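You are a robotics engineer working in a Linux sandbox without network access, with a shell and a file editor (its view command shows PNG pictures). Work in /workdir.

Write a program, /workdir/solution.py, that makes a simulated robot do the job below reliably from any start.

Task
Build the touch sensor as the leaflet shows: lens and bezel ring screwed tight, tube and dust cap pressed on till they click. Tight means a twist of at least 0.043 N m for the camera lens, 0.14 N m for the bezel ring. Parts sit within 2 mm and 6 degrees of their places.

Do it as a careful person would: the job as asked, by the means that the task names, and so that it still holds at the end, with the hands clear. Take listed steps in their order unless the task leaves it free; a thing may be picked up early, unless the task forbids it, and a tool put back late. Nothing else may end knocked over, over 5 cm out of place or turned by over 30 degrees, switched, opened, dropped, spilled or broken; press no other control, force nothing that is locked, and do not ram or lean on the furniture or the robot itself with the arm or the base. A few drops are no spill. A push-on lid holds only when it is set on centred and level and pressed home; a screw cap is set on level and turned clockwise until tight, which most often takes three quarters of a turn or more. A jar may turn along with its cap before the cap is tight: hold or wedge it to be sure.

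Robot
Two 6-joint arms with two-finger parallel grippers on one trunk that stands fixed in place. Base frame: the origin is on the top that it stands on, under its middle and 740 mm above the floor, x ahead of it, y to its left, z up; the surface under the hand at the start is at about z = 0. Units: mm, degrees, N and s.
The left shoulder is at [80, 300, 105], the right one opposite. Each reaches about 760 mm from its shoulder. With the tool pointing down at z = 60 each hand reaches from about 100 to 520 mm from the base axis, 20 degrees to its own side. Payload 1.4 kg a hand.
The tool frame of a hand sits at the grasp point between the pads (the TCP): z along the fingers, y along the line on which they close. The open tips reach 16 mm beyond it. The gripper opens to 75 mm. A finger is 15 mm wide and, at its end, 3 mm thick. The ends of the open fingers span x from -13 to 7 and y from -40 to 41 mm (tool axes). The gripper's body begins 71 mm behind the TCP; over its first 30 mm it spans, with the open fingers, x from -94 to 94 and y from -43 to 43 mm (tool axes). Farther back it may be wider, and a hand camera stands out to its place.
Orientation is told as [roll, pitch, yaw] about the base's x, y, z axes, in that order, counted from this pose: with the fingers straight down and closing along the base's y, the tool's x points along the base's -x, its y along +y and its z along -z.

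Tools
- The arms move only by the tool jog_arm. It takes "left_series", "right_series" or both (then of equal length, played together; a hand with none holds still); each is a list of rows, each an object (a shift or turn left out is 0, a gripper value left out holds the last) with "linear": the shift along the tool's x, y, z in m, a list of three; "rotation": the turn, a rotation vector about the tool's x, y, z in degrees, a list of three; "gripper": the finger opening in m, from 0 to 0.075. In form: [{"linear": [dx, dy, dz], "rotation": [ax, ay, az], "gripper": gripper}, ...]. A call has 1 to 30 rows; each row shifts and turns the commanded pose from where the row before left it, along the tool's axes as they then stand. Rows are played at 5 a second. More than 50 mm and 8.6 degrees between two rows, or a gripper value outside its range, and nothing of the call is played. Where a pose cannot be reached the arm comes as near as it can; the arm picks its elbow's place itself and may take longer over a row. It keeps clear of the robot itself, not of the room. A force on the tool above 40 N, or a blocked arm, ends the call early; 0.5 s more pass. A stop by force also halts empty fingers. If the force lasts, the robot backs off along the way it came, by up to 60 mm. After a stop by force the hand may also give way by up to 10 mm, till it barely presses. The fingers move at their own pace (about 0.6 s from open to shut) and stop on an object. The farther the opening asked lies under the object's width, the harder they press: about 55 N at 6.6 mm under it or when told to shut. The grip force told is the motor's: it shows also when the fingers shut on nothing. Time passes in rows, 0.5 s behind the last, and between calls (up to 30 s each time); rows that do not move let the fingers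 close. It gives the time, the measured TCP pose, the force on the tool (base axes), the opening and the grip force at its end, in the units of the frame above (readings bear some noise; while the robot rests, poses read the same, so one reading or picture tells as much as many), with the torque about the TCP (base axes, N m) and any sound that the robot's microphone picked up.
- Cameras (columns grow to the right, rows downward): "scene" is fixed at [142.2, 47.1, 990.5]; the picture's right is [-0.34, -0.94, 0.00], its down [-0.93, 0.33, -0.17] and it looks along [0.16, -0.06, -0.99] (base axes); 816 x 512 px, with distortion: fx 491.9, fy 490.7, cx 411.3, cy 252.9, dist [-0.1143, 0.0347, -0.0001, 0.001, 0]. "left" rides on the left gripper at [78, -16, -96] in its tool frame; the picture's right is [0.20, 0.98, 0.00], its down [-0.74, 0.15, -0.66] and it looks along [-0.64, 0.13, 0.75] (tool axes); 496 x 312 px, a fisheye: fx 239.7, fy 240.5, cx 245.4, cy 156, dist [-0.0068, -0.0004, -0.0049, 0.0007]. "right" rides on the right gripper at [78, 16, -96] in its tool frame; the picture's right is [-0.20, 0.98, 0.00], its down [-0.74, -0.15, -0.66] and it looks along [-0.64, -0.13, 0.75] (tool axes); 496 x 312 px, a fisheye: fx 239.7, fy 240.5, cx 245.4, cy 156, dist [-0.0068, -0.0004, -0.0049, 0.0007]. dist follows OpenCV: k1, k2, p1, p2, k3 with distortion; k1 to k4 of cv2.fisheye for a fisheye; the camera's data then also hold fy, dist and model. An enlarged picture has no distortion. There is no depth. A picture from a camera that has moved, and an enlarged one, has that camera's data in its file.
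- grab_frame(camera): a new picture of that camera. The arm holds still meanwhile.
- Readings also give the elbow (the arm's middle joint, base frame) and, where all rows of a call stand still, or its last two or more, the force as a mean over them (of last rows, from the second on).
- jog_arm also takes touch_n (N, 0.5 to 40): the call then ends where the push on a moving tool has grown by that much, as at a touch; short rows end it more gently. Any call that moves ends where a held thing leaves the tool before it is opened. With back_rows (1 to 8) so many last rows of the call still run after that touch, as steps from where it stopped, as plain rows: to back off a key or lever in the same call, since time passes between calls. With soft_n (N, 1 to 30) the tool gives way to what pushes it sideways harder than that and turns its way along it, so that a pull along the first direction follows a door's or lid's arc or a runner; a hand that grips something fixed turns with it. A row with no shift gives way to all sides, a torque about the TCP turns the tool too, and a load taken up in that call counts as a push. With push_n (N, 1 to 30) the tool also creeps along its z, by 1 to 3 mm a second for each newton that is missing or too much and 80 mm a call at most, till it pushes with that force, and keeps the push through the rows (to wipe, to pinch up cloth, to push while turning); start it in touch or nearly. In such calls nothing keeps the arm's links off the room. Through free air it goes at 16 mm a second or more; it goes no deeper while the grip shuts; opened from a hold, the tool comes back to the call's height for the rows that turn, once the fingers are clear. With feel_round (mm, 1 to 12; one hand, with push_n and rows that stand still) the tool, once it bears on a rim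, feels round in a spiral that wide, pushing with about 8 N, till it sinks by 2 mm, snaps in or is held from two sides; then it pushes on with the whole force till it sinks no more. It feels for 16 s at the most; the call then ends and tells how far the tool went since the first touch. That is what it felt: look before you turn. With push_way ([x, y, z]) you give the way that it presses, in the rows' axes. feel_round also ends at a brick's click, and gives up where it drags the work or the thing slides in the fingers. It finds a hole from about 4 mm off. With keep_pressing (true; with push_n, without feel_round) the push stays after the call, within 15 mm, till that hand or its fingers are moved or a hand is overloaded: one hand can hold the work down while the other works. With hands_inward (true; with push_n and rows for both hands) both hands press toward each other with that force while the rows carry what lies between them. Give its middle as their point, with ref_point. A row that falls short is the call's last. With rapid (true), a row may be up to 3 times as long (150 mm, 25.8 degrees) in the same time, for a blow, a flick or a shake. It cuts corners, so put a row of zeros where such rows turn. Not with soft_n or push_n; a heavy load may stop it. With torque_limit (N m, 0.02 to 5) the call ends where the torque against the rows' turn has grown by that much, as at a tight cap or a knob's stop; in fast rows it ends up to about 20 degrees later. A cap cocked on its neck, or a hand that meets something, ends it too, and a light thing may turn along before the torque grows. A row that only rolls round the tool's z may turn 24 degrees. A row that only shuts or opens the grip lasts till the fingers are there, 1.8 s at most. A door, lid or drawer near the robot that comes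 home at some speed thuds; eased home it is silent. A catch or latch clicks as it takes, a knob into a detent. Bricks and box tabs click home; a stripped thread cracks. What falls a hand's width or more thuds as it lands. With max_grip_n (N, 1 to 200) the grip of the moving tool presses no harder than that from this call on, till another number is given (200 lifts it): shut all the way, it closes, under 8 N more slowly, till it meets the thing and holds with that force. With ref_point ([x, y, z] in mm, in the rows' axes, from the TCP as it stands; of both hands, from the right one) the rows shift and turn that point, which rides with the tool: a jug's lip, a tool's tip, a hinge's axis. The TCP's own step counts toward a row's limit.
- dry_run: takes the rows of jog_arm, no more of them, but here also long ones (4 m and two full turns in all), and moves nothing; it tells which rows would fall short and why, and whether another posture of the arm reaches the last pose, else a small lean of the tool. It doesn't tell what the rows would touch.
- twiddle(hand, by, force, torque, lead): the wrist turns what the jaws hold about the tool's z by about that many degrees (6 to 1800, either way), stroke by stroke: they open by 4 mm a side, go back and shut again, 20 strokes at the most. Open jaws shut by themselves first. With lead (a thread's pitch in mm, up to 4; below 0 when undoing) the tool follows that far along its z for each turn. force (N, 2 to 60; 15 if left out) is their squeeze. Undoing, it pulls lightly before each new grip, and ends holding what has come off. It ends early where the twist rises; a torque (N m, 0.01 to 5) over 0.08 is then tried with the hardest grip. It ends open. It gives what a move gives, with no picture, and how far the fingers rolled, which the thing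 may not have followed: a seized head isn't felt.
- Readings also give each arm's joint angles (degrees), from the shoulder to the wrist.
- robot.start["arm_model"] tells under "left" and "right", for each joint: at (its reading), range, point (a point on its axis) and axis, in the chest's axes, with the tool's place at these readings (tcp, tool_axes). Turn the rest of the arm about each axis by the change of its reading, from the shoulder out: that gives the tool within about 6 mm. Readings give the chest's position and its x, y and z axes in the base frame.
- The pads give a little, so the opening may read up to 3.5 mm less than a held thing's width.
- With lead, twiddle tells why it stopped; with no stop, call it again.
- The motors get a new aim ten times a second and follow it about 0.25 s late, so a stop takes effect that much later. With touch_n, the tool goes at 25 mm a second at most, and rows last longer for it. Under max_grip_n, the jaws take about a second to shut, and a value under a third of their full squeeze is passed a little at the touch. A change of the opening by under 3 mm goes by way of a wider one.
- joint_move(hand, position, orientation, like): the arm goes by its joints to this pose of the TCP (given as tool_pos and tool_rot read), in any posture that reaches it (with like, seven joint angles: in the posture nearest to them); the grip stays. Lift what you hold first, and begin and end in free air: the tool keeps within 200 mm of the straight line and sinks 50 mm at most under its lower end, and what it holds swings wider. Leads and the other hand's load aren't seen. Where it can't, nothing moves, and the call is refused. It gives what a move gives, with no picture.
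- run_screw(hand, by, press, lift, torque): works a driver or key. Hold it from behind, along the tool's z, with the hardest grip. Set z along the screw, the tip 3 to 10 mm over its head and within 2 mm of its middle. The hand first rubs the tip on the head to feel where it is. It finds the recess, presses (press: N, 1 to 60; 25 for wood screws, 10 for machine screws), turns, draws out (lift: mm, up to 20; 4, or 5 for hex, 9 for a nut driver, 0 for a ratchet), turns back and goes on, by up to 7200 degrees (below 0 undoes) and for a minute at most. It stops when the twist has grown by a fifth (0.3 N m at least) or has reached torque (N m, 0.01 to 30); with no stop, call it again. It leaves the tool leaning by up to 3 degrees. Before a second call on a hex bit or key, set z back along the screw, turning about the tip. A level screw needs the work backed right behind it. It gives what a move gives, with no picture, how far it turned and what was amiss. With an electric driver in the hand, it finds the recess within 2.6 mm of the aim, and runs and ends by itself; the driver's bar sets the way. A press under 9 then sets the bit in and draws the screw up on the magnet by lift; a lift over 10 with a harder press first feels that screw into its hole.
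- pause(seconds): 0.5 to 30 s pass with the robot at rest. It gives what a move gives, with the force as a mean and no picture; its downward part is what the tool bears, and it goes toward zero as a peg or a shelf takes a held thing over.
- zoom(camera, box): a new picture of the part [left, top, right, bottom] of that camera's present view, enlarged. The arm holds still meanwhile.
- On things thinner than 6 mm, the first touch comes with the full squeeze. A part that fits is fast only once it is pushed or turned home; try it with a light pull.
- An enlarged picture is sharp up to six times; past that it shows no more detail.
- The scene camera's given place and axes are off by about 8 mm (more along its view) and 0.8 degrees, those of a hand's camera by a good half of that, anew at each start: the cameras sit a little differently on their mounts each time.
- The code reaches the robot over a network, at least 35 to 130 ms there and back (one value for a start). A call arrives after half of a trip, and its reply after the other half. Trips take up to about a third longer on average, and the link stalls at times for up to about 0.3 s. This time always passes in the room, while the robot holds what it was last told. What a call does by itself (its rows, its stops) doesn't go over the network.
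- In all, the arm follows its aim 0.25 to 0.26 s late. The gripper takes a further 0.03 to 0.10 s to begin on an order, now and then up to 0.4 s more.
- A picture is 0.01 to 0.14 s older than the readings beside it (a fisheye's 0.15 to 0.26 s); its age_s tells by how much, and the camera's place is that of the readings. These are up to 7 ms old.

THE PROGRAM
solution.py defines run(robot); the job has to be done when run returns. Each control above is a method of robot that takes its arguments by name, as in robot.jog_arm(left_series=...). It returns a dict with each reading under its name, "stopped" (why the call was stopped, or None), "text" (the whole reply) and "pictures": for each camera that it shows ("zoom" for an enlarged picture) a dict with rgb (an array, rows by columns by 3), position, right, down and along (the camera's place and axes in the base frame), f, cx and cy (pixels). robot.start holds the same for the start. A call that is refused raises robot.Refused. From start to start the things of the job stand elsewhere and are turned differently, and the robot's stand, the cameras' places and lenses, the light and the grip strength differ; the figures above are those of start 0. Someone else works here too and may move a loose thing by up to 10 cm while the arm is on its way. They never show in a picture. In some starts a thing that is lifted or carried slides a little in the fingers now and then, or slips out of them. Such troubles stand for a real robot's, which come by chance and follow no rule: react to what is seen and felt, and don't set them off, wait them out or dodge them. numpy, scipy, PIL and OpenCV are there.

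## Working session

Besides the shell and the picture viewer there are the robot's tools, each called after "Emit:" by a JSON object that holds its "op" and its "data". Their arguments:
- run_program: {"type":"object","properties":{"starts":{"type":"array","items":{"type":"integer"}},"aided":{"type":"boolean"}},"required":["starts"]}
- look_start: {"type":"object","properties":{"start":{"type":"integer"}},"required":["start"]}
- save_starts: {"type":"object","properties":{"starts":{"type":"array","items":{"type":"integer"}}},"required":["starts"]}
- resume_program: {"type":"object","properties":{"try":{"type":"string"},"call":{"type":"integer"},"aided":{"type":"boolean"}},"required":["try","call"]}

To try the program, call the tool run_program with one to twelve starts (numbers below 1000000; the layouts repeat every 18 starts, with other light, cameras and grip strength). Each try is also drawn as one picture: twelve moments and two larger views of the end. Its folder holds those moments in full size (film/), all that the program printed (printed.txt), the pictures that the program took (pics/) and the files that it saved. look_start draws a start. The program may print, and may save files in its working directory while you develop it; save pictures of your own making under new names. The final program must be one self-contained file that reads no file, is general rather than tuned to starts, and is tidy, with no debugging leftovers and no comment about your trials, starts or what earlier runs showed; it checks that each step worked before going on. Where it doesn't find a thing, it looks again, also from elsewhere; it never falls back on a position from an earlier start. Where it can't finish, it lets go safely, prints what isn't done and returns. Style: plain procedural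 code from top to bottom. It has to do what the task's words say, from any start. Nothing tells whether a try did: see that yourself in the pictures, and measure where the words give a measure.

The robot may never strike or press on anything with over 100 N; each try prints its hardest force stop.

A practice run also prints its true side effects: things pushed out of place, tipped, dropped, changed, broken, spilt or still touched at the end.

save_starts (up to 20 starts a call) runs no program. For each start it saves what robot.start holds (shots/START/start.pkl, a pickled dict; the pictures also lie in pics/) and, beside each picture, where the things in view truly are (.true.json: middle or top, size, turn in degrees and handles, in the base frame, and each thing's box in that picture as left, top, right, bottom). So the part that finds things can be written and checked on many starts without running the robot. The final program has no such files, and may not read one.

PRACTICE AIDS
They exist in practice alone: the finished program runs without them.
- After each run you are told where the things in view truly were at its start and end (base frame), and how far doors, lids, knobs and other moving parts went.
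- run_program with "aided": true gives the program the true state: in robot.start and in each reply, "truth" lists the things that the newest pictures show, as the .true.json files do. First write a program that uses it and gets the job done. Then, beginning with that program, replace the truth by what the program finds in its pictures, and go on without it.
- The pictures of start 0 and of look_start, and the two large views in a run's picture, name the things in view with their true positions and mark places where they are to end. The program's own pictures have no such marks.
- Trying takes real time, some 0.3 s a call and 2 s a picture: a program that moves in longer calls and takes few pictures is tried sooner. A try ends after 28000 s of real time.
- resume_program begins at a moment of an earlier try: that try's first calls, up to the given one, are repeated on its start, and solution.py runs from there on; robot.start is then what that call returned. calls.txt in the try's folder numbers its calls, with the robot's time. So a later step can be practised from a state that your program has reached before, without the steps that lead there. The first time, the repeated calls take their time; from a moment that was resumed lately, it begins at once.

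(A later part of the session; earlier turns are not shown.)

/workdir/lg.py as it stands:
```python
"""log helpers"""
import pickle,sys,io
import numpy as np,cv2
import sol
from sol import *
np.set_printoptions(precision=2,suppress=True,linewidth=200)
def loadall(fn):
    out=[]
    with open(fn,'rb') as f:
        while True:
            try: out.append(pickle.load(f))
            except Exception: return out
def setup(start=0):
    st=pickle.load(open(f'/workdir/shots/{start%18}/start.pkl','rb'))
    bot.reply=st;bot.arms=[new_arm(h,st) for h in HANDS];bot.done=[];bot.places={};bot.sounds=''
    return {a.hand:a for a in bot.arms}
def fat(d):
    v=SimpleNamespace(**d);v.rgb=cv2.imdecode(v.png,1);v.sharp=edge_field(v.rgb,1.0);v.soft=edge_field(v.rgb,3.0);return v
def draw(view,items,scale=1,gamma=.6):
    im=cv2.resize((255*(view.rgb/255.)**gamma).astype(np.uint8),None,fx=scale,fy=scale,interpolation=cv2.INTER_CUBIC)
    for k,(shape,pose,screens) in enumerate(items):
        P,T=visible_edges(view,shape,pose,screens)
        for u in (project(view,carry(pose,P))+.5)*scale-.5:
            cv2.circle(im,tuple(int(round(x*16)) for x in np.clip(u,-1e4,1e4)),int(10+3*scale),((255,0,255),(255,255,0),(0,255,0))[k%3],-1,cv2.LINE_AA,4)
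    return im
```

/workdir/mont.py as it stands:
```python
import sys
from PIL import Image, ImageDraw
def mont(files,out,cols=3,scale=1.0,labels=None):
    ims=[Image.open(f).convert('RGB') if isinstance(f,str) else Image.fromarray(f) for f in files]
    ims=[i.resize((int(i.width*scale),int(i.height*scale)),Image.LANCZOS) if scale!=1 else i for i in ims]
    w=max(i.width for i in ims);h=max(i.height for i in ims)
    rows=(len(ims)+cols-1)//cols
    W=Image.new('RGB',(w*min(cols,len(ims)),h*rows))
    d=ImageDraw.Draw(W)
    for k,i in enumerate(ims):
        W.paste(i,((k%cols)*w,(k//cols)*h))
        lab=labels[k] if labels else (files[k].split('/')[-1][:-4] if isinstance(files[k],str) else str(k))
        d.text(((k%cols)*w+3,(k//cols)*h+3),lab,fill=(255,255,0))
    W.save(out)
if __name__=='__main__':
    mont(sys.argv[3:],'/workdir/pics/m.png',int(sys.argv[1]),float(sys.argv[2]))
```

Emit:
{"op": "run_program", "data": {"starts": [8,10,6,1,4,9], "aided": true}}

```text
start 8: the program ran to its end; ended at 1156 s after 891 calls; force stops 0; side effects: none; picture: runs/017_start8/film.png
truly, at the start (base frame, mm): sensor foot middle [159.0, 16.0, 15.0], turned -4.0 degrees; camera board middle [213.0, -154.0, 8.0], turned -108.0 degrees; light ring middle [354.0, 266.0, 7.0], turned 75.0 degrees; acrylic disc middle [269.0, -91.0, 7.0], turned 32.0 degrees; gel dome middle [287.0, -346.0, 11.0], turned -78.0 degrees; camera lens middle [294.0, 34.0, 10.0], turned -107.0 degrees; sensor tube middle [145.0, 239.0, 24.0], turned -74.0 degrees; bezel ring middle [373.0, 11.0, 17.0], turned 100.0 degrees; dust cap middle [332.0, -254.0, 11.0], turned -173.0 degrees; lens holder middle [255.0, 205.0, 6.0], turned -90.0 degrees; first sensor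 tote middle [560.0, 460.0, 38.0], turned -90.0 degrees; second sensor tote middle [560.0, -460.0, 38.0], turned -90.0 degrees; leaflet middle [593.0, -12.0, 133.0], turned -99.0 degrees
truly, at the end (base frame, mm): sensor foot middle [272.0, 8.0, 15.0], turned 23.0 degrees; gel dome middle [272.0, 8.0, 83.0], turned 32.0 degrees; sensor tube middle [272.0, 8.0, 36.0], turned -115.0 degrees; bezel ring middle [272.0, 8.0, 70.0], turned 149.0 degrees; dust cap middle [332.0, -254.0, 11.0], turned -173.0 degrees; lens holder middle [255.0, 205.0, 6.0], turned -90.0 degrees; second sensor tote middle [560.0, -460.0, 38.0], turned -90.0 degrees; first sensor tote middle [560.0, 460.0, 38.0], turned -90.0 degrees
430 ring: the fingers missed the ring
648 bezel: the bezel is not in its place
701 bezel: the bezel is not in its place
754 bezel: the bezel is not in its place
1016 bezel: the bezel is not in its place
1076 bezel: the left hand cannot put the bezel on
1095 bezel: the bezel is not where it was
1119 bezel: the bezel is not where it was
1143 bezel: the bezel is not where it was
1156 Not done: bezel, cap

start 10: the program ran to its end; ended at 1394 s after 994 calls; force stops 0; side effects: none; picture: runs/017_start10/film.png
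truly, at the start (base frame, mm): sensor foot middle [209.0, 67.0, 15.0], turned -171.0 degrees; camera board middle [436.0, -53.0, 8.0], turned -37.0 degrees; light ring middle [346.0, 412.0, 7.0], turned 71.0 degrees; acrylic disc middle [290.0, 245.0, 7.0], turned 112.0 degrees; gel dome middle [149.0, -66.0, 11.0], turned -82.0 degrees; camera lens middle [315.0, 156.0, 10.0], turned 40.0 degrees; sensor tube middle [382.0, 66.0, 24.0], turned -150.0 degrees; bezel ring middle [198.0, -172.0, 17.0], turned -163.0 degrees; dust cap middle [282.0, -51.0, 11.0], turned -55.0 degrees; lens holder middle [255.0, 305.0, 6.0], turned -90.0 degrees; second sensor tote middle [560.0, -360.0, 38.0], turned -90.0 degrees; leaflet middle [587.0, 42.0, 133.0], turned -95.0 degrees; first sensor tote middle [560.0, 560.0, 38.0], turned -90.0 degrees
truly, at the end (base frame, mm): sensor foot middle [415.0, 293.0, 15.0], turned -128.0 degrees; gel dome middle [414.0, 293.0, 83.0], turned -25.0 degrees; sensor tube middle [415.0, 293.0, 36.0], turned -40.0 degrees; bezel ring middle [415.0, 293.0, 70.0], turned -70.0 degrees; dust cap middle [282.0, -51.0, 11.0], turned -55.0 degrees; lens holder middle [255.0, 305.0, 6.0], turned -90.0 degrees; first sensor tote middle [560.0, 567.0, 38.0], turned -91.0 degrees; grease tin middle [255.0, -945.0, 18.0], turned -80.0 degrees
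502 disc: the disc has slipped out
664 bezel: the bezel is not in its place
920 bezel: the bezel is not in its place
1174 bezel: the foot is not found under the hand
1209 bezel: the bezel is not where it was
1229 bezel: the bezel is not where it was
1348 bezel: not found: bezel
1364 bezel: the bezel is not where it was
1382 bezel: the bezel is not where it was
1394 Not done: bezel, cap

start 6: the program ran to its end; ended at 1223 s after 892 calls; force stops 2, the hardest at 41 N; side effects: none; picture: runs/017_start6/film.png
truly, at the start (base frame, mm): sensor foot middle [228.0, 28.0, 15.0], turned 104.0 degrees; camera board middle [268.0, 204.0, 8.0], turned 98.0 degrees; light ring middle [159.0, 183.0, 7.0], turned 59.0 degrees; acrylic disc middle [327.0, 133.0, 7.0], turned -17.0 degrees; gel dome middle [433.0, -25.0, 11.0], turned -92.0 degrees; camera lens middle [377.0, 291.0, 10.0], turned -94.0 degrees; sensor tube middle [340.0, 48.0, 24.0], turned -104.0 degrees; bezel ring middle [299.0, -164.0, 17.0], turned -103.0 degrees; dust cap middle [287.0, -261.0, 11.0], turned -16.0 degrees; lens holder middle [255.0, 305.0, 6.0], turned -90.0 degrees; second sensor tote middle [560.0, -360.0, 38.0], turned -90.0 degrees; leaflet middle [601.0, 39.0, 133.0], turned -95.0 degrees; first sensor tote middle [560.0, 560.0, 38.0], turned -90.0 degrees
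truly, at the end (base frame, mm): sensor foot middle [160.0, 52.0, 15.0], turned 96.0 degrees; gel dome middle [160.0, 52.0, 83.0], turned -121.0 degrees; sensor tube middle [160.0, 52.0, 36.0], turned -128.0 degrees; bezel ring middle [160.0, 52.0, 70.0], turned 159.0 degrees; dust cap middle [287.0, -261.0, 11.0], turned -16.0 degrees; lens holder middle [255.0, 305.0, 6.0], turned -90.0 degrees; first sensor tote middle [560.0, 560.0, 38.0], turned -90.0 degrees; grease tin middle [255.0, -945.0, 18.0], turned -80.0 degrees
656 bezel: the bezel is not in its place
933 bezel: the bezel is not in its place
1104 bezel: the bezel does not go on
1113 bezel: stopped in row 15 (left hand): the force on the tool passed its limit at 41 N (the readings are from after the stop); the commanded pose is now the measured one
1120 bezel: stopped in row 16 (left hand): the force on the tool passed its limit at 41 N (the readings are from after the stop); the commanded pose is now the measured one
1152 bezel: the bezel is not where it was
1179 bezel: the bezel is not where it was
1207 bezel: the bezel is not where it was
1223 Not done: bezel, cap

start 1: the program ran to its end; ended at 1002 s after 720 calls; force stops 0; side effects: none; picture: runs/017_start1/film.png
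truly, at the start (base frame, mm): sensor foot middle [164.0, -70.0, 15.0], turned -134.0 degrees; camera board middle [303.0, 352.0, 8.0], turned -121.0 degrees; light ring middle [309.0, 225.0, 7.0], turned -128.0 degrees; acrylic disc middle [306.0, -8.0, 7.0], turned -71.0 degrees; gel dome middle [250.0, -306.0, 11.0], turned 85.0 degrees; camera lens middle [305.0, 415.0, 10.0], turned -16.0 degrees; sensor tube middle [278.0, 120.0, 24.0], turned -171.0 degrees; bezel ring middle [393.0, 95.0, 17.0], turned -177.0 degrees; dust cap middle [313.0, -110.0, 11.0], turned 97.0 degrees; second sensor tote middle [510.0, -410.0, 38.0], turned -90.0 degrees; lens holder middle [205.0, 255.0, 6.0], turned -90.0 degrees; first sensor tote middle [510.0, 510.0, 38.0], turned -90.0 degrees; leaflet middle [571.0, 17.0, 133.0], turned -85.0 degrees
truly, at the end (base frame, mm): sensor foot middle [164.0, -70.0, 15.0], turned -134.0 degrees; camera board middle [163.0, -70.0, 30.0], turned -135.0 degrees; light ring middle [163.0, -71.0, 62.0], turned 174.0 degrees; acrylic disc middle [163.0, -70.0, 71.0], turned -51.0 degrees; gel dome middle [164.0, -71.0, 83.0], turned 151.0 degrees; camera lens middle [163.0, -70.0, 41.0], turned -105.0 degrees; sensor tube middle [164.0, -70.0, 36.0], turned 154.0 degrees; bezel ring middle [164.0, -70.0, 70.0], turned 153.0 degrees; dust cap middle [164.0, -70.0, 89.0], turned 125.0 degrees; lens holder middle [205.0, 255.0, 6.0], turned -90.0 degrees; first sensor tote middle [510.0, 510.0, 38.0], turned -90.0 degrees; second sensor tote middle [510.0, -410.0, 38.0], turned -90.0 degrees
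1002 The touch sensor is built.

start 4: the program ran to its end; ended at 270 s after 170 calls; force stops 0; side effects: none; picture: runs/017_start4/film.png
truly, at the start (base frame, mm): sensor foot middle [137.0, 86.0, 15.0], turned -1.0 degrees; camera board middle [370.0, 286.0, 8.0], turned -138.0 degrees; light ring middle [216.0, 207.0, 7.0], turned -104.0 degrees; acrylic disc middle [136.0, -52.0, 7.0], turned -54.0 degrees; gel dome middle [252.0, -281.0, 11.0], turned -136.0 degrees; camera lens middle [221.0, 124.0, 10.0], turned 94.0 degrees; sensor tube middle [322.0, 194.0, 24.0], turned 30.0 degrees; bezel ring middle [281.0, -37.0, 17.0], turned -134.0 degrees; dust cap middle [338.0, -188.0, 11.0], turned 141.0 degrees; lens holder middle [255.0, 305.0, 6.0], turned -90.0 degrees; second sensor tote middle [560.0, -360.0, 38.0], turned -90.0 degrees; leaflet middle [612.0, 88.0, 133.0], turned -86.0 degrees; first sensor tote middle [560.0, 560.0, 38.0], turned -90.0 degrees
truly, at the end (base frame, mm): sensor foot middle [137.0, 86.0, 15.0], turned -1.0 degrees; camera board middle [200.0, 81.0, 15.0], turned 21.0 degrees; light ring middle [216.0, 207.0, 7.0], turned -104.0 degrees; acrylic disc middle [136.0, -52.0, 7.0], turned -54.0 degrees; gel dome middle [252.0, -281.0, 11.0], turned -136.0 degrees; camera lens middle [221.0, 124.0, 10.0], turned 94.0 degrees; sensor tube middle [322.0, 194.0, 24.0], turned 30.0 degrees; bezel ring middle [281.0, -37.0, 17.0], turned -134.0 degrees; dust cap middle [338.0, -188.0, 11.0], turned 141.0 degrees; lens holder middle [255.0, 305.0, 6.0], turned -90.0 degrees; first sensor tote middle [560.0, 560.0, 38.0], turned -90.0 degrees
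101 board: the board has slipped out
123 board: the board is not where it was
149 board: the board is not where it was
174 board: the board is not where it was
199 board: the board is not where it was
224 board: the board is not where it was
258 board: the board is no longer where it was seen
270 Not done: board, lens, tube, ring, disc, dome, bezel, cap

start 9: the program ran to its end; ended at 2722 s after 1334 calls; force stops 7, the hardest at 41 N; side effects: sensor bezel is still touched; picture: runs/017_start9/film.png
truly, at the start (base frame, mm): sensor foot middle [297.0, 49.0, 15.0], turned 74.0 degrees; camera board middle [138.0, 195.0, 8.0], turned -19.0 degrees; light ring middle [342.0, 179.0, 7.0], turned -158.0 degrees; acrylic disc middle [189.0, -228.0, 7.0], turned -132.0 degrees; gel dome middle [194.0, -146.0, 11.0], turned 141.0 degrees; camera lens middle [198.0, 115.0, 10.0], turned 10.0 degrees; sensor tube middle [409.0, -7.0, 24.0], turned -62.0 degrees; bezel ring middle [338.0, -196.0, 17.0], turned 157.0 degrees; dust cap middle [328.0, -100.0, 11.0], turned -163.0 degrees; lens holder middle [255.0, 205.0, 6.0], turned -90.0 degrees; first sensor tote middle [560.0, 460.0, 38.0], turned -90.0 degrees; second sensor tote middle [560.0, -460.0, 38.0], turned -90.0 degrees; leaflet middle [619.0, -30.0, 133.0], turned -92.0 degrees
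truly, at the end (base frame, mm): sensor foot middle [211.0, -472.0, 15.0], turned -1.0 degrees; gel dome middle [212.0, -472.0, 83.0], turned 108.0 degrees; sensor tube middle [211.0, -472.0, 36.0], turned -59.0 degrees; bezel ring middle [211.0, -472.0, 70.0], turned 136.0 degrees; dust cap middle [360.0, -147.0, 11.0], turned -138.0 degrees; second sensor tote middle [560.0, -460.0, 38.0], turned -90.0 degrees; lens holder middle [255.0, 205.0, 6.0], turned -90.0 degrees; first sensor tote middle [560.0, 460.0, 38.0], turned -90.0 degrees
604 disc: a move fell short
971 bezel: the bezel is not in its place
2646 bezel: the foot is not found under the hand
2680 bezel: stopped in row 14 (right hand): the force on the tool passed its limit at 41 N (the readings are from after the stop); the commanded pose is now the measured one
2687 bezel: stopped in row 15 (right hand): the force on the tool passed its limit at 41 N (the readings are from after the stop); the commanded pose is now the measured one
2694 bezel: stopped in row 15 (right hand): the force on the tool passed its limit at 41 N (the readings are from after the stop); the commanded pose is now the measured one
2702 bezel: stopped in row 1 (right hand): the force on the tool passed its limit at 40 N (the readings are from after the stop); the commanded pose is now the measured one
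2708 bezel: stopped in row 15 (right hand): the force on the tool passed its limit at 40 N (the readings are from after the stop); the commanded pose is now the measured one
2715 bezel: stopped in row 15 (right hand): the force on the tool passed its limit at 40 N (the readings are from after the stop); the commanded pose is now the measured one
2722 stopped in row 15 (right hand): the force on the tool passed its limit at 40 N (the readings are from after the stop); the commanded pose is now the measured one
2722 Not done: bezel, cap
```

```bash
cd /workdir && python3 sm.py 017 | cut -c1-700 | head -80
```

```text
017_start1 | board@26 relay g2p1s10 [-1. 0.61] | lens@132 g2p1s14 [2.9 0.58] turn57:0.07/0.22 [-0.2 0.58] | tube@400 g3p3s7 [0.6 0.54] | ring@457 g2p1s6 [-0.9 0.52] | disc@504 g2p1s6 [-0.1 0.41] | dome@562 g2p1s4 [-0.6 0.64] | bezel@608 relay g3p1s14 [2.3 0.48] turn57:0.15/0.45 [-1.6 0.50] | cap@928 g2p4s8 [-1.5 0.51] 
   *1002 The touch sensor is built. | rel 0.0,0.0 z79 y125 t0 F 164,-70 y-134
    END 1002 real 1787.15
017_start10 | board@26 g4p4s25 [0. 0.62] | lens@126 g2p1s5 [2.4 0.55] turn58:0.10/0.13 [-0.1 0.56] | tube@380 <moved tube@387> g3p2s6 [0.4 0.54] | ring@441 g2p1s3 [-1. 0.61] | disc@485 
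   *502 jog_arm ['stopped in row 4 (left hand): the held thing left the tool; the commanded pose is now the measured one'] | 295,244 z0 y1
    
   *502 disc: the disc has slipped out | 295,244 z0 y111 t0 F 209,67 y-171
    g2p1s5 [-0.3 0.50] | dome@557 g2p1s9 [0.4 0.53] | bezel@604 g3p1s10 [1.7 0.25] 
   *664 bezel: the bezel is not in its place | rel 0.0,0.0 z57 y-51 t0 F 209,67 y-171
    g3p1s6 [2.3 0.48] turn57:0.15/0.26 [-1.3 0.18] 
   *920 bezel: the bezel is not in its place | rel 0.0,0.0 z53 y-115 t0 F 212,69 y-172
    
   *1174 bezel: the foot is not found under the hand | rel -1.0,0.1 z99 y-28 t0 F 294,284 y-86
    relay <moved foot@1197> 
   *1209 bezel: the bezel is not where it was | rel 0.0,0.0 z53 y-71 t0 F 415,294 y-128
    <moved ring@1229> 
   *1229 bezel: the bezel is not where it was | rel 0.8,18.4 z49 y-72 t20 F 421,289 y-128
    <moved ring@1234> 
   *1348 bezel: not found: bezel | rel 0.0,0.0 z53 y-70 t0 F 415,293 y-128
    <moved ring@1364> 
   *1364 bezel: the bezel is not where it was | rel -0.6,18.6 z49 y-72 t19 F 420,289 y-128
    <moved ring@1368> <moved ring@1369> <moved ring@1382> 
   *1382 bezel: the bezel is not where it was | rel 0.0,17.8 z49 y-72 t20 F 421,288 y-128
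    <moved ring@1388> 
   *1394 Not done: bezel, cap | rel 0.0,0.0 z53 y-70 t0 F 415,293 y-128
    END 1394 real 3329.99
017_start4 | board@27 relay 
   *101 jog_arm ['stopped in row 20 (left hand): the held thing left the tool; the commanded pose is now the measured one'] | 200,81 z-1 y
    
   *101 board: the board has slipped out | 200,81 z-1 y21 t25 F 137,86 y-1
    
   *123 board: the board is not where it was | 200,81 z-1 y21 t25 F 137,86 y-1
    
   *149 board: the board is not where it was | 200,81 z-1 y21 t25 F 137,86 y-1
    
   *174 board: the board is not where it was | 200,81 z-1 y21 t25 F 137,86 y-1
    
   *199 board: the board is not where it was | 200,81 z-1 y21 t25 F 137,86 y-1
    
   *224 board: the board is not where it was | 200,81 z-1 y21 t25 F 137,86 y-1
    
   *258 board: the board is no longer where it was seen | 200,81 z-1 y21 t25 F 137,86 y-1
    
   *270 Not done: board, lens, tube, ring, disc, dome, bezel, cap | 200,81 z-1 y21 t25 F 137,86 y-1
    END 270 real 407.64
017_start6 | board@26 g2p1s6 [-0.5 0.68] | lens@83 g2p1s5 [2.7 0.55] turn57:0.09/0.14 [-0.3 0.54] | tube@331 g3p3s12 [-0.8 0.38] | ring@394 g2p1s4 [-0.9 0.64] | disc@436 g2p1s4 [-1.2 0.55] | dome@482 g2p2s5 [-1. 0.48] | bezel@541 g5p6s16 [8.8 0.20] 
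   *656 bezel: the bezel is not in its place | rel 0.0,0.0 z57 y77 t0 F 228,28 y104
    g3p1s8 [1.6 0.45] turn55:0.12/0.26 [-1.3 0.18] 
   *933 bezel: the bezel is not in its place | rel 0.0,0.0 z53 y161 t0 F 225,30 y101
    g9p2s37 
   *1104 bezel: the bezel does not go on | rel 0.0,0.0 z53 y-163 t0 F 264,-13 y136
    relay <moved foot@1110> 
   *1113 jog_arm ['stopped in row 15 (left hand): the force on the tool passed its limit at 41 N (the readings are from after the stop); th
    
   *1113 bezel: stopped in row 15 (left hand): the force on the tool passed its limit at 41 N (the readings are from after the stop); the c
    relay 
   *1120 jog_arm ['stopped in row 16 (left hand): the force on the tool passed its limit at 41 N (the readings are from after the stop); th
    
   *1120 bezel: stopped in row 16 (left hand): the force on the tool passed its limit at 41 N (the readings are from after the stop); the c
    relay 
   *1152 bezel: the bezel is not where it was | rel 0.0,0.0 z53 y159 t0 F 160,52 y96
    
   *1179 bezel: the bezel is not where it was | rel 0.0,0.0 z53 y159 t0 F 160,52 y96
    
   *1207 bezel: the bezel is not where it was | rel 0.0,0.0 z53 y159 t0 F 160,52 y96
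    
   *1223 Not done: bezel, cap | rel 0.0,0.0 z53 y159 t0 F 160,52 y96
    END 1223 real 2653.72
017_start8 | board@26 g2p1s4 [0.4 0.49] | lens@83 g2p1s5 [2.6 0.58] turn57:0.09/0.17 [0.9 0.52] | tube@347 g3p2s11 [1. 0.34] | ring@409 
   *430 ring: the fingers missed the ring | 354,266 z0 y75 t0 F 159,16 y-4
    g2p1s4 [-0.8 0.47] | disc@477 g2p1s6 [0.3 0.57] | dome@533 g2p2s4 [-0.6 0.63] | bezel@583 g3p1s5 [1.2 0.25] 
   *648 bezel: the bezel is not in its place | rel 0.0,0.0 z57 y73 t0 F 159,16 y-4
    g3p1s7 [0.6 0.21] 
   *701 bezel: the bezel is not in its place | rel 0.0,0.0 z57 y89 t0 F 160,14 y-4
    g3p1s5 [1. 0.24] 
   *754 bezel: the bezel is not in its place | rel 0.0,0.0 z57 y105 t0 F 160,13 y-4
    g3p1s4 [0.8 0.37] turn57:0.24/0.35 [-1.2 0.18] 
   *1016 bezel: the bezel is not in its place | rel 0.0,0.0 z53 y116 t0 F 161,11 y-10
    g3p0s19 
   *1076 bezel: the left hand cannot put the bezel on | rel 0.0,2.0 z89 y127 t1 F 160,-25 y1
```

```bash
cd /workdir; python3 sm.py 017_start9 | cut -c1-500 | head -12; nproc; grep -h "inspect bezel" runs/017*/out.txt | cut -c1-150; grep -h END runs/017*/out.txt; cat vw.py
```

```text
017_start9 | board@28 relay g2p1s15 [0.1 0.56] | lens@199 g2p2s5 [2.6 0.58] turn57:0.08/0.24 [-0.5 0.56] | tube@460 g3p2s8 [1. 0.56] | ring@519 g3p2s12 [-0.2 0.61] | disc@577 
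   *604 disc: a move fell short | 189,-228 z0 y-132 t0 F 240,-20 y58
    g2p1s3 [-0.3 0.52] | dome@652 g2p1s2 [0.8 0.51] | bezel@696 g3p1s6 [2.1 0.49] turn57:0.15/0.26 [-0.1 0.23] 
   *971 bezel: the bezel is not in its place | rel 0.0,0.0 z53 y-166 t0 F 240,-20 y57
    <moved cap@1015> g6p0s11 
   *2646 bezel: the foot is not found under the hand | rel 0.0,0.0 z124 y134 t0 F 212,-475 y-2
    relay 
   *2680 jog_arm ['stopped in row 14 (right hand): the force on the tool passed its limit at 41 N (the readings are from after the stop); t
    
   *2680 bezel: stopped in row 14 (right hand): the force on the tool passed its limit at 41 N (the readings are from after the stop); the 
    relay 
   *2687 jog_arm ['stopped in row 15 (right hand): the force on the tool passed its limit at 41 N (the readings are from after the stop); t
2
719 inspect bezel [0.1 0.  2.3] 1.78 0.48 #110 | rel 0.0,0.0 z57 y153 t0 F 164,-70 y-134
928 inspect bezel [ 0.1  0.  -1.6] 1.73 0.50 #121 | rel 0.0,0.0 z53 y153 t0 F 164,-70 y-134
664 inspect bezel [-0.1 -0.   1.7] 1.29 0.25 #111 | rel 0.0,0.0 z57 y-51 t0 F 209,67 y-171
719 inspect bezel [ 0.  -0.1  2.3] 0.66 0.48 #124 | rel 0.0,0.0 z57 y-114 t0 F 211,70 y-171
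920 inspect bezel [ 0.   0.  -1.3] 1.02 0.18 #135 | rel 0.0,0.0 z53 y-115 t0 F 212,69 y-172
656 inspect bezel [ 0.  -0.1  8.8] 0.67 0.20 #104 | rel 0.0,0.0 z57 y77 t0 F 228,28 y104
719 inspect bezel [0.  0.  1.6] 1.63 0.45 #117 | rel 0.0,0.0 z57 y157 t0 F 223,29 y104
933 inspect bezel [-0.1  0.  -1.3] 0.29 0.18 #128 | rel 0.0,0.0 z53 y161 t0 F 225,30 y101
648 inspect bezel [-0.   0.   1.2] 1.39 0.25 #103 | rel 0.0,0.0 z57 y73 t0 F 159,16 y-4
701 inspect bezel [0.  0.  0.6] 1.12 0.21 #116 | rel 0.0,0.0 z57 y89 t0 F 160,14 y-4
754 inspect bezel [0.1 0.  1. ] 0.62 0.24 #129 | rel 0.0,0.0 z57 y105 t0 F 160,13 y-4
806 inspect bezel [-0.1 -0.   0.8] 2.42 0.37 #142 | rel 0.0,0.0 z57 y121 t0 F 161,11 y-4
1016 inspect bezel [-0.   0.  -1.2] 0.85 0.18 #153 | rel 0.0,0.0 z53 y116 t0 F 161,11 y-10
752 inspect bezel [-0.1 -0.   2.1] 1.55 0.49 #115 | rel 0.0,0.0 z57 y-166 t0 F 240,-20 y58
971 inspect bezel [-0.  -0.  -0.1] 1.15 0.23 #126 | rel 0.0,0.0 z53 y-166 t0 F 240,-20 y57
1002 END real 1787.15 cpu 136.07  | rel 0.0,0.0 z79 y125 t0 F 164,-70 y-134
1394 END real 3329.99 cpu 351.26  | rel 0.0,0.0 z53 y-70 t0 F 415,293 y-128
270 END real 407.64 cpu 64.08  | 200,81 z-1 y21 t25 F 137,86 y-1
1223 END real 2653.72 cpu 207.29  | rel 0.0,0.0 z53 y159 t0 F 160,52 y96
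1156 END real 2234.01 cpu 186.08  | rel 0.0,0.0 z53 y149 t0 F 272,8 y23
2722 END real 7441.49 cpu 1307.03  | rel 0.0,0.0 z53 y136 t0 F 211,-472 y-1
"""vw.py RUN COLS SCALE DRAW idx..  -> pics/m.png"""
from lg import *
from mont import mont
V={d['n']:d for d in loadall(f'runs/{sys.argv[1]}/views.pkl')}
ims=[];lab=[]
for i in map(int,sys.argv[5:]):
    d=V[i];v=fat(d['view'])
    ims.append(draw(v,[(d['shape'],d['pose'],v.screens)] if int(sys.argv[4]) else [],float(sys.argv[3])));lab.append(f"#{i} {d['tag']}"[:30])
mont(ims,'pics/m.png',int(sys.argv[2]),1,lab)
```

View /workdir/runs/017_start1/film.png

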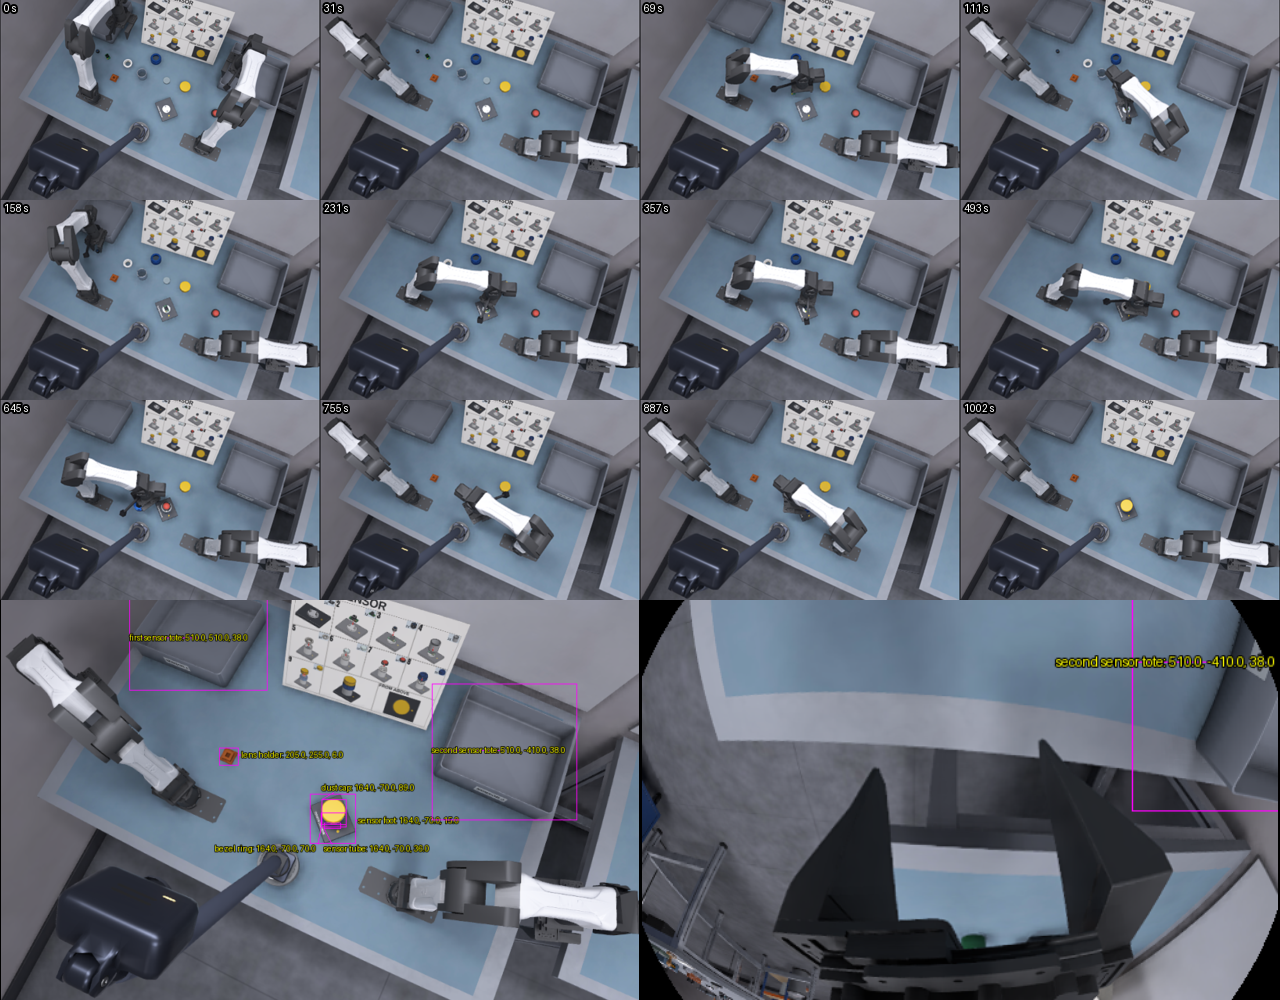

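```bash
cd /workdir && python3 vw.py 017_start8 4 0.62 1 103 116 142 153 && cp pics/m.png pics/m1.png && python3 vw.py 017_start8 4 0.62 0 103 116 142 153 && python3 -c "
import cv2,numpy as np
cv2.imwrite('pics/m.png',np.vstack([cv2.imread('pics/m1.png'),cv2.imread('pics/m.png')]))"; awk '$1>=630 && $1<=650' runs/017_start8/out.txt | cut -c1-200
```

```text
630 held bezel [ 0.  -0.1 -0.1 -0.1  0.   0. ] 0.59 #98 | rel 0.1,-2.0 z74 y73 t0 F 159,16 y-4
630 gauge [ 0.  -1.  73.3] [ 0.1  0.1 -0.3 -0.   0.   0.1] 0.59 #99 | rel 0.1,-2.0 z74 y73 t0 F 159,16 y-4
633 settled 1 [ 0.5 -0.   0.2  0.  -0.   0.1]  | rel 0.1,-1.0 z72 y73 t0 F 159,16 y-4
633 held bezel [ 0. -0. -0.  0. -0.  0.] 0.58 #100 | rel 0.1,-1.0 z72 y73 t0 F 159,16 y-4
633 gauge [-0.  -0.7 72.1] [-0.3  0.4  0.1  0.1 -0.  -0. ] 0.57 #101 | rel 0.1,-1.0 z72 y73 t0 F 159,16 y-4
639 sunk [-0.3 -0.  65. ] 4  | rel 0.1,-1.0 z64 y73 t2 F 159,16 y-4
643 pressed 2 [ 0.4  0.2 56.5] [0.2, 0.2, 1.5] None  | rel 0.0,0.0 z57 y73 t0 F 159,16 y-4
648 recognise foot 12 [-0.2  0.2  0.6  1.4  0.4 -0. ] 0.60 #102 | rel 0.0,0.0 z57 y73 t0 F 159,16 y-4
648 mark foot [ 0.  -0.5]  | rel 0.0,0.0 z57 y73 t0 F 159,16 y-4
648 inspect bezel [-0.   0.   1.2] 1.39 0.25 #103 | rel 0.0,0.0 z57 y73 t0 F 159,16 y-4
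648 PRINT bezel: the bezel is not in its place  | rel 0.0,0.0 z57 y73 t0 F 159,16 y-4
```

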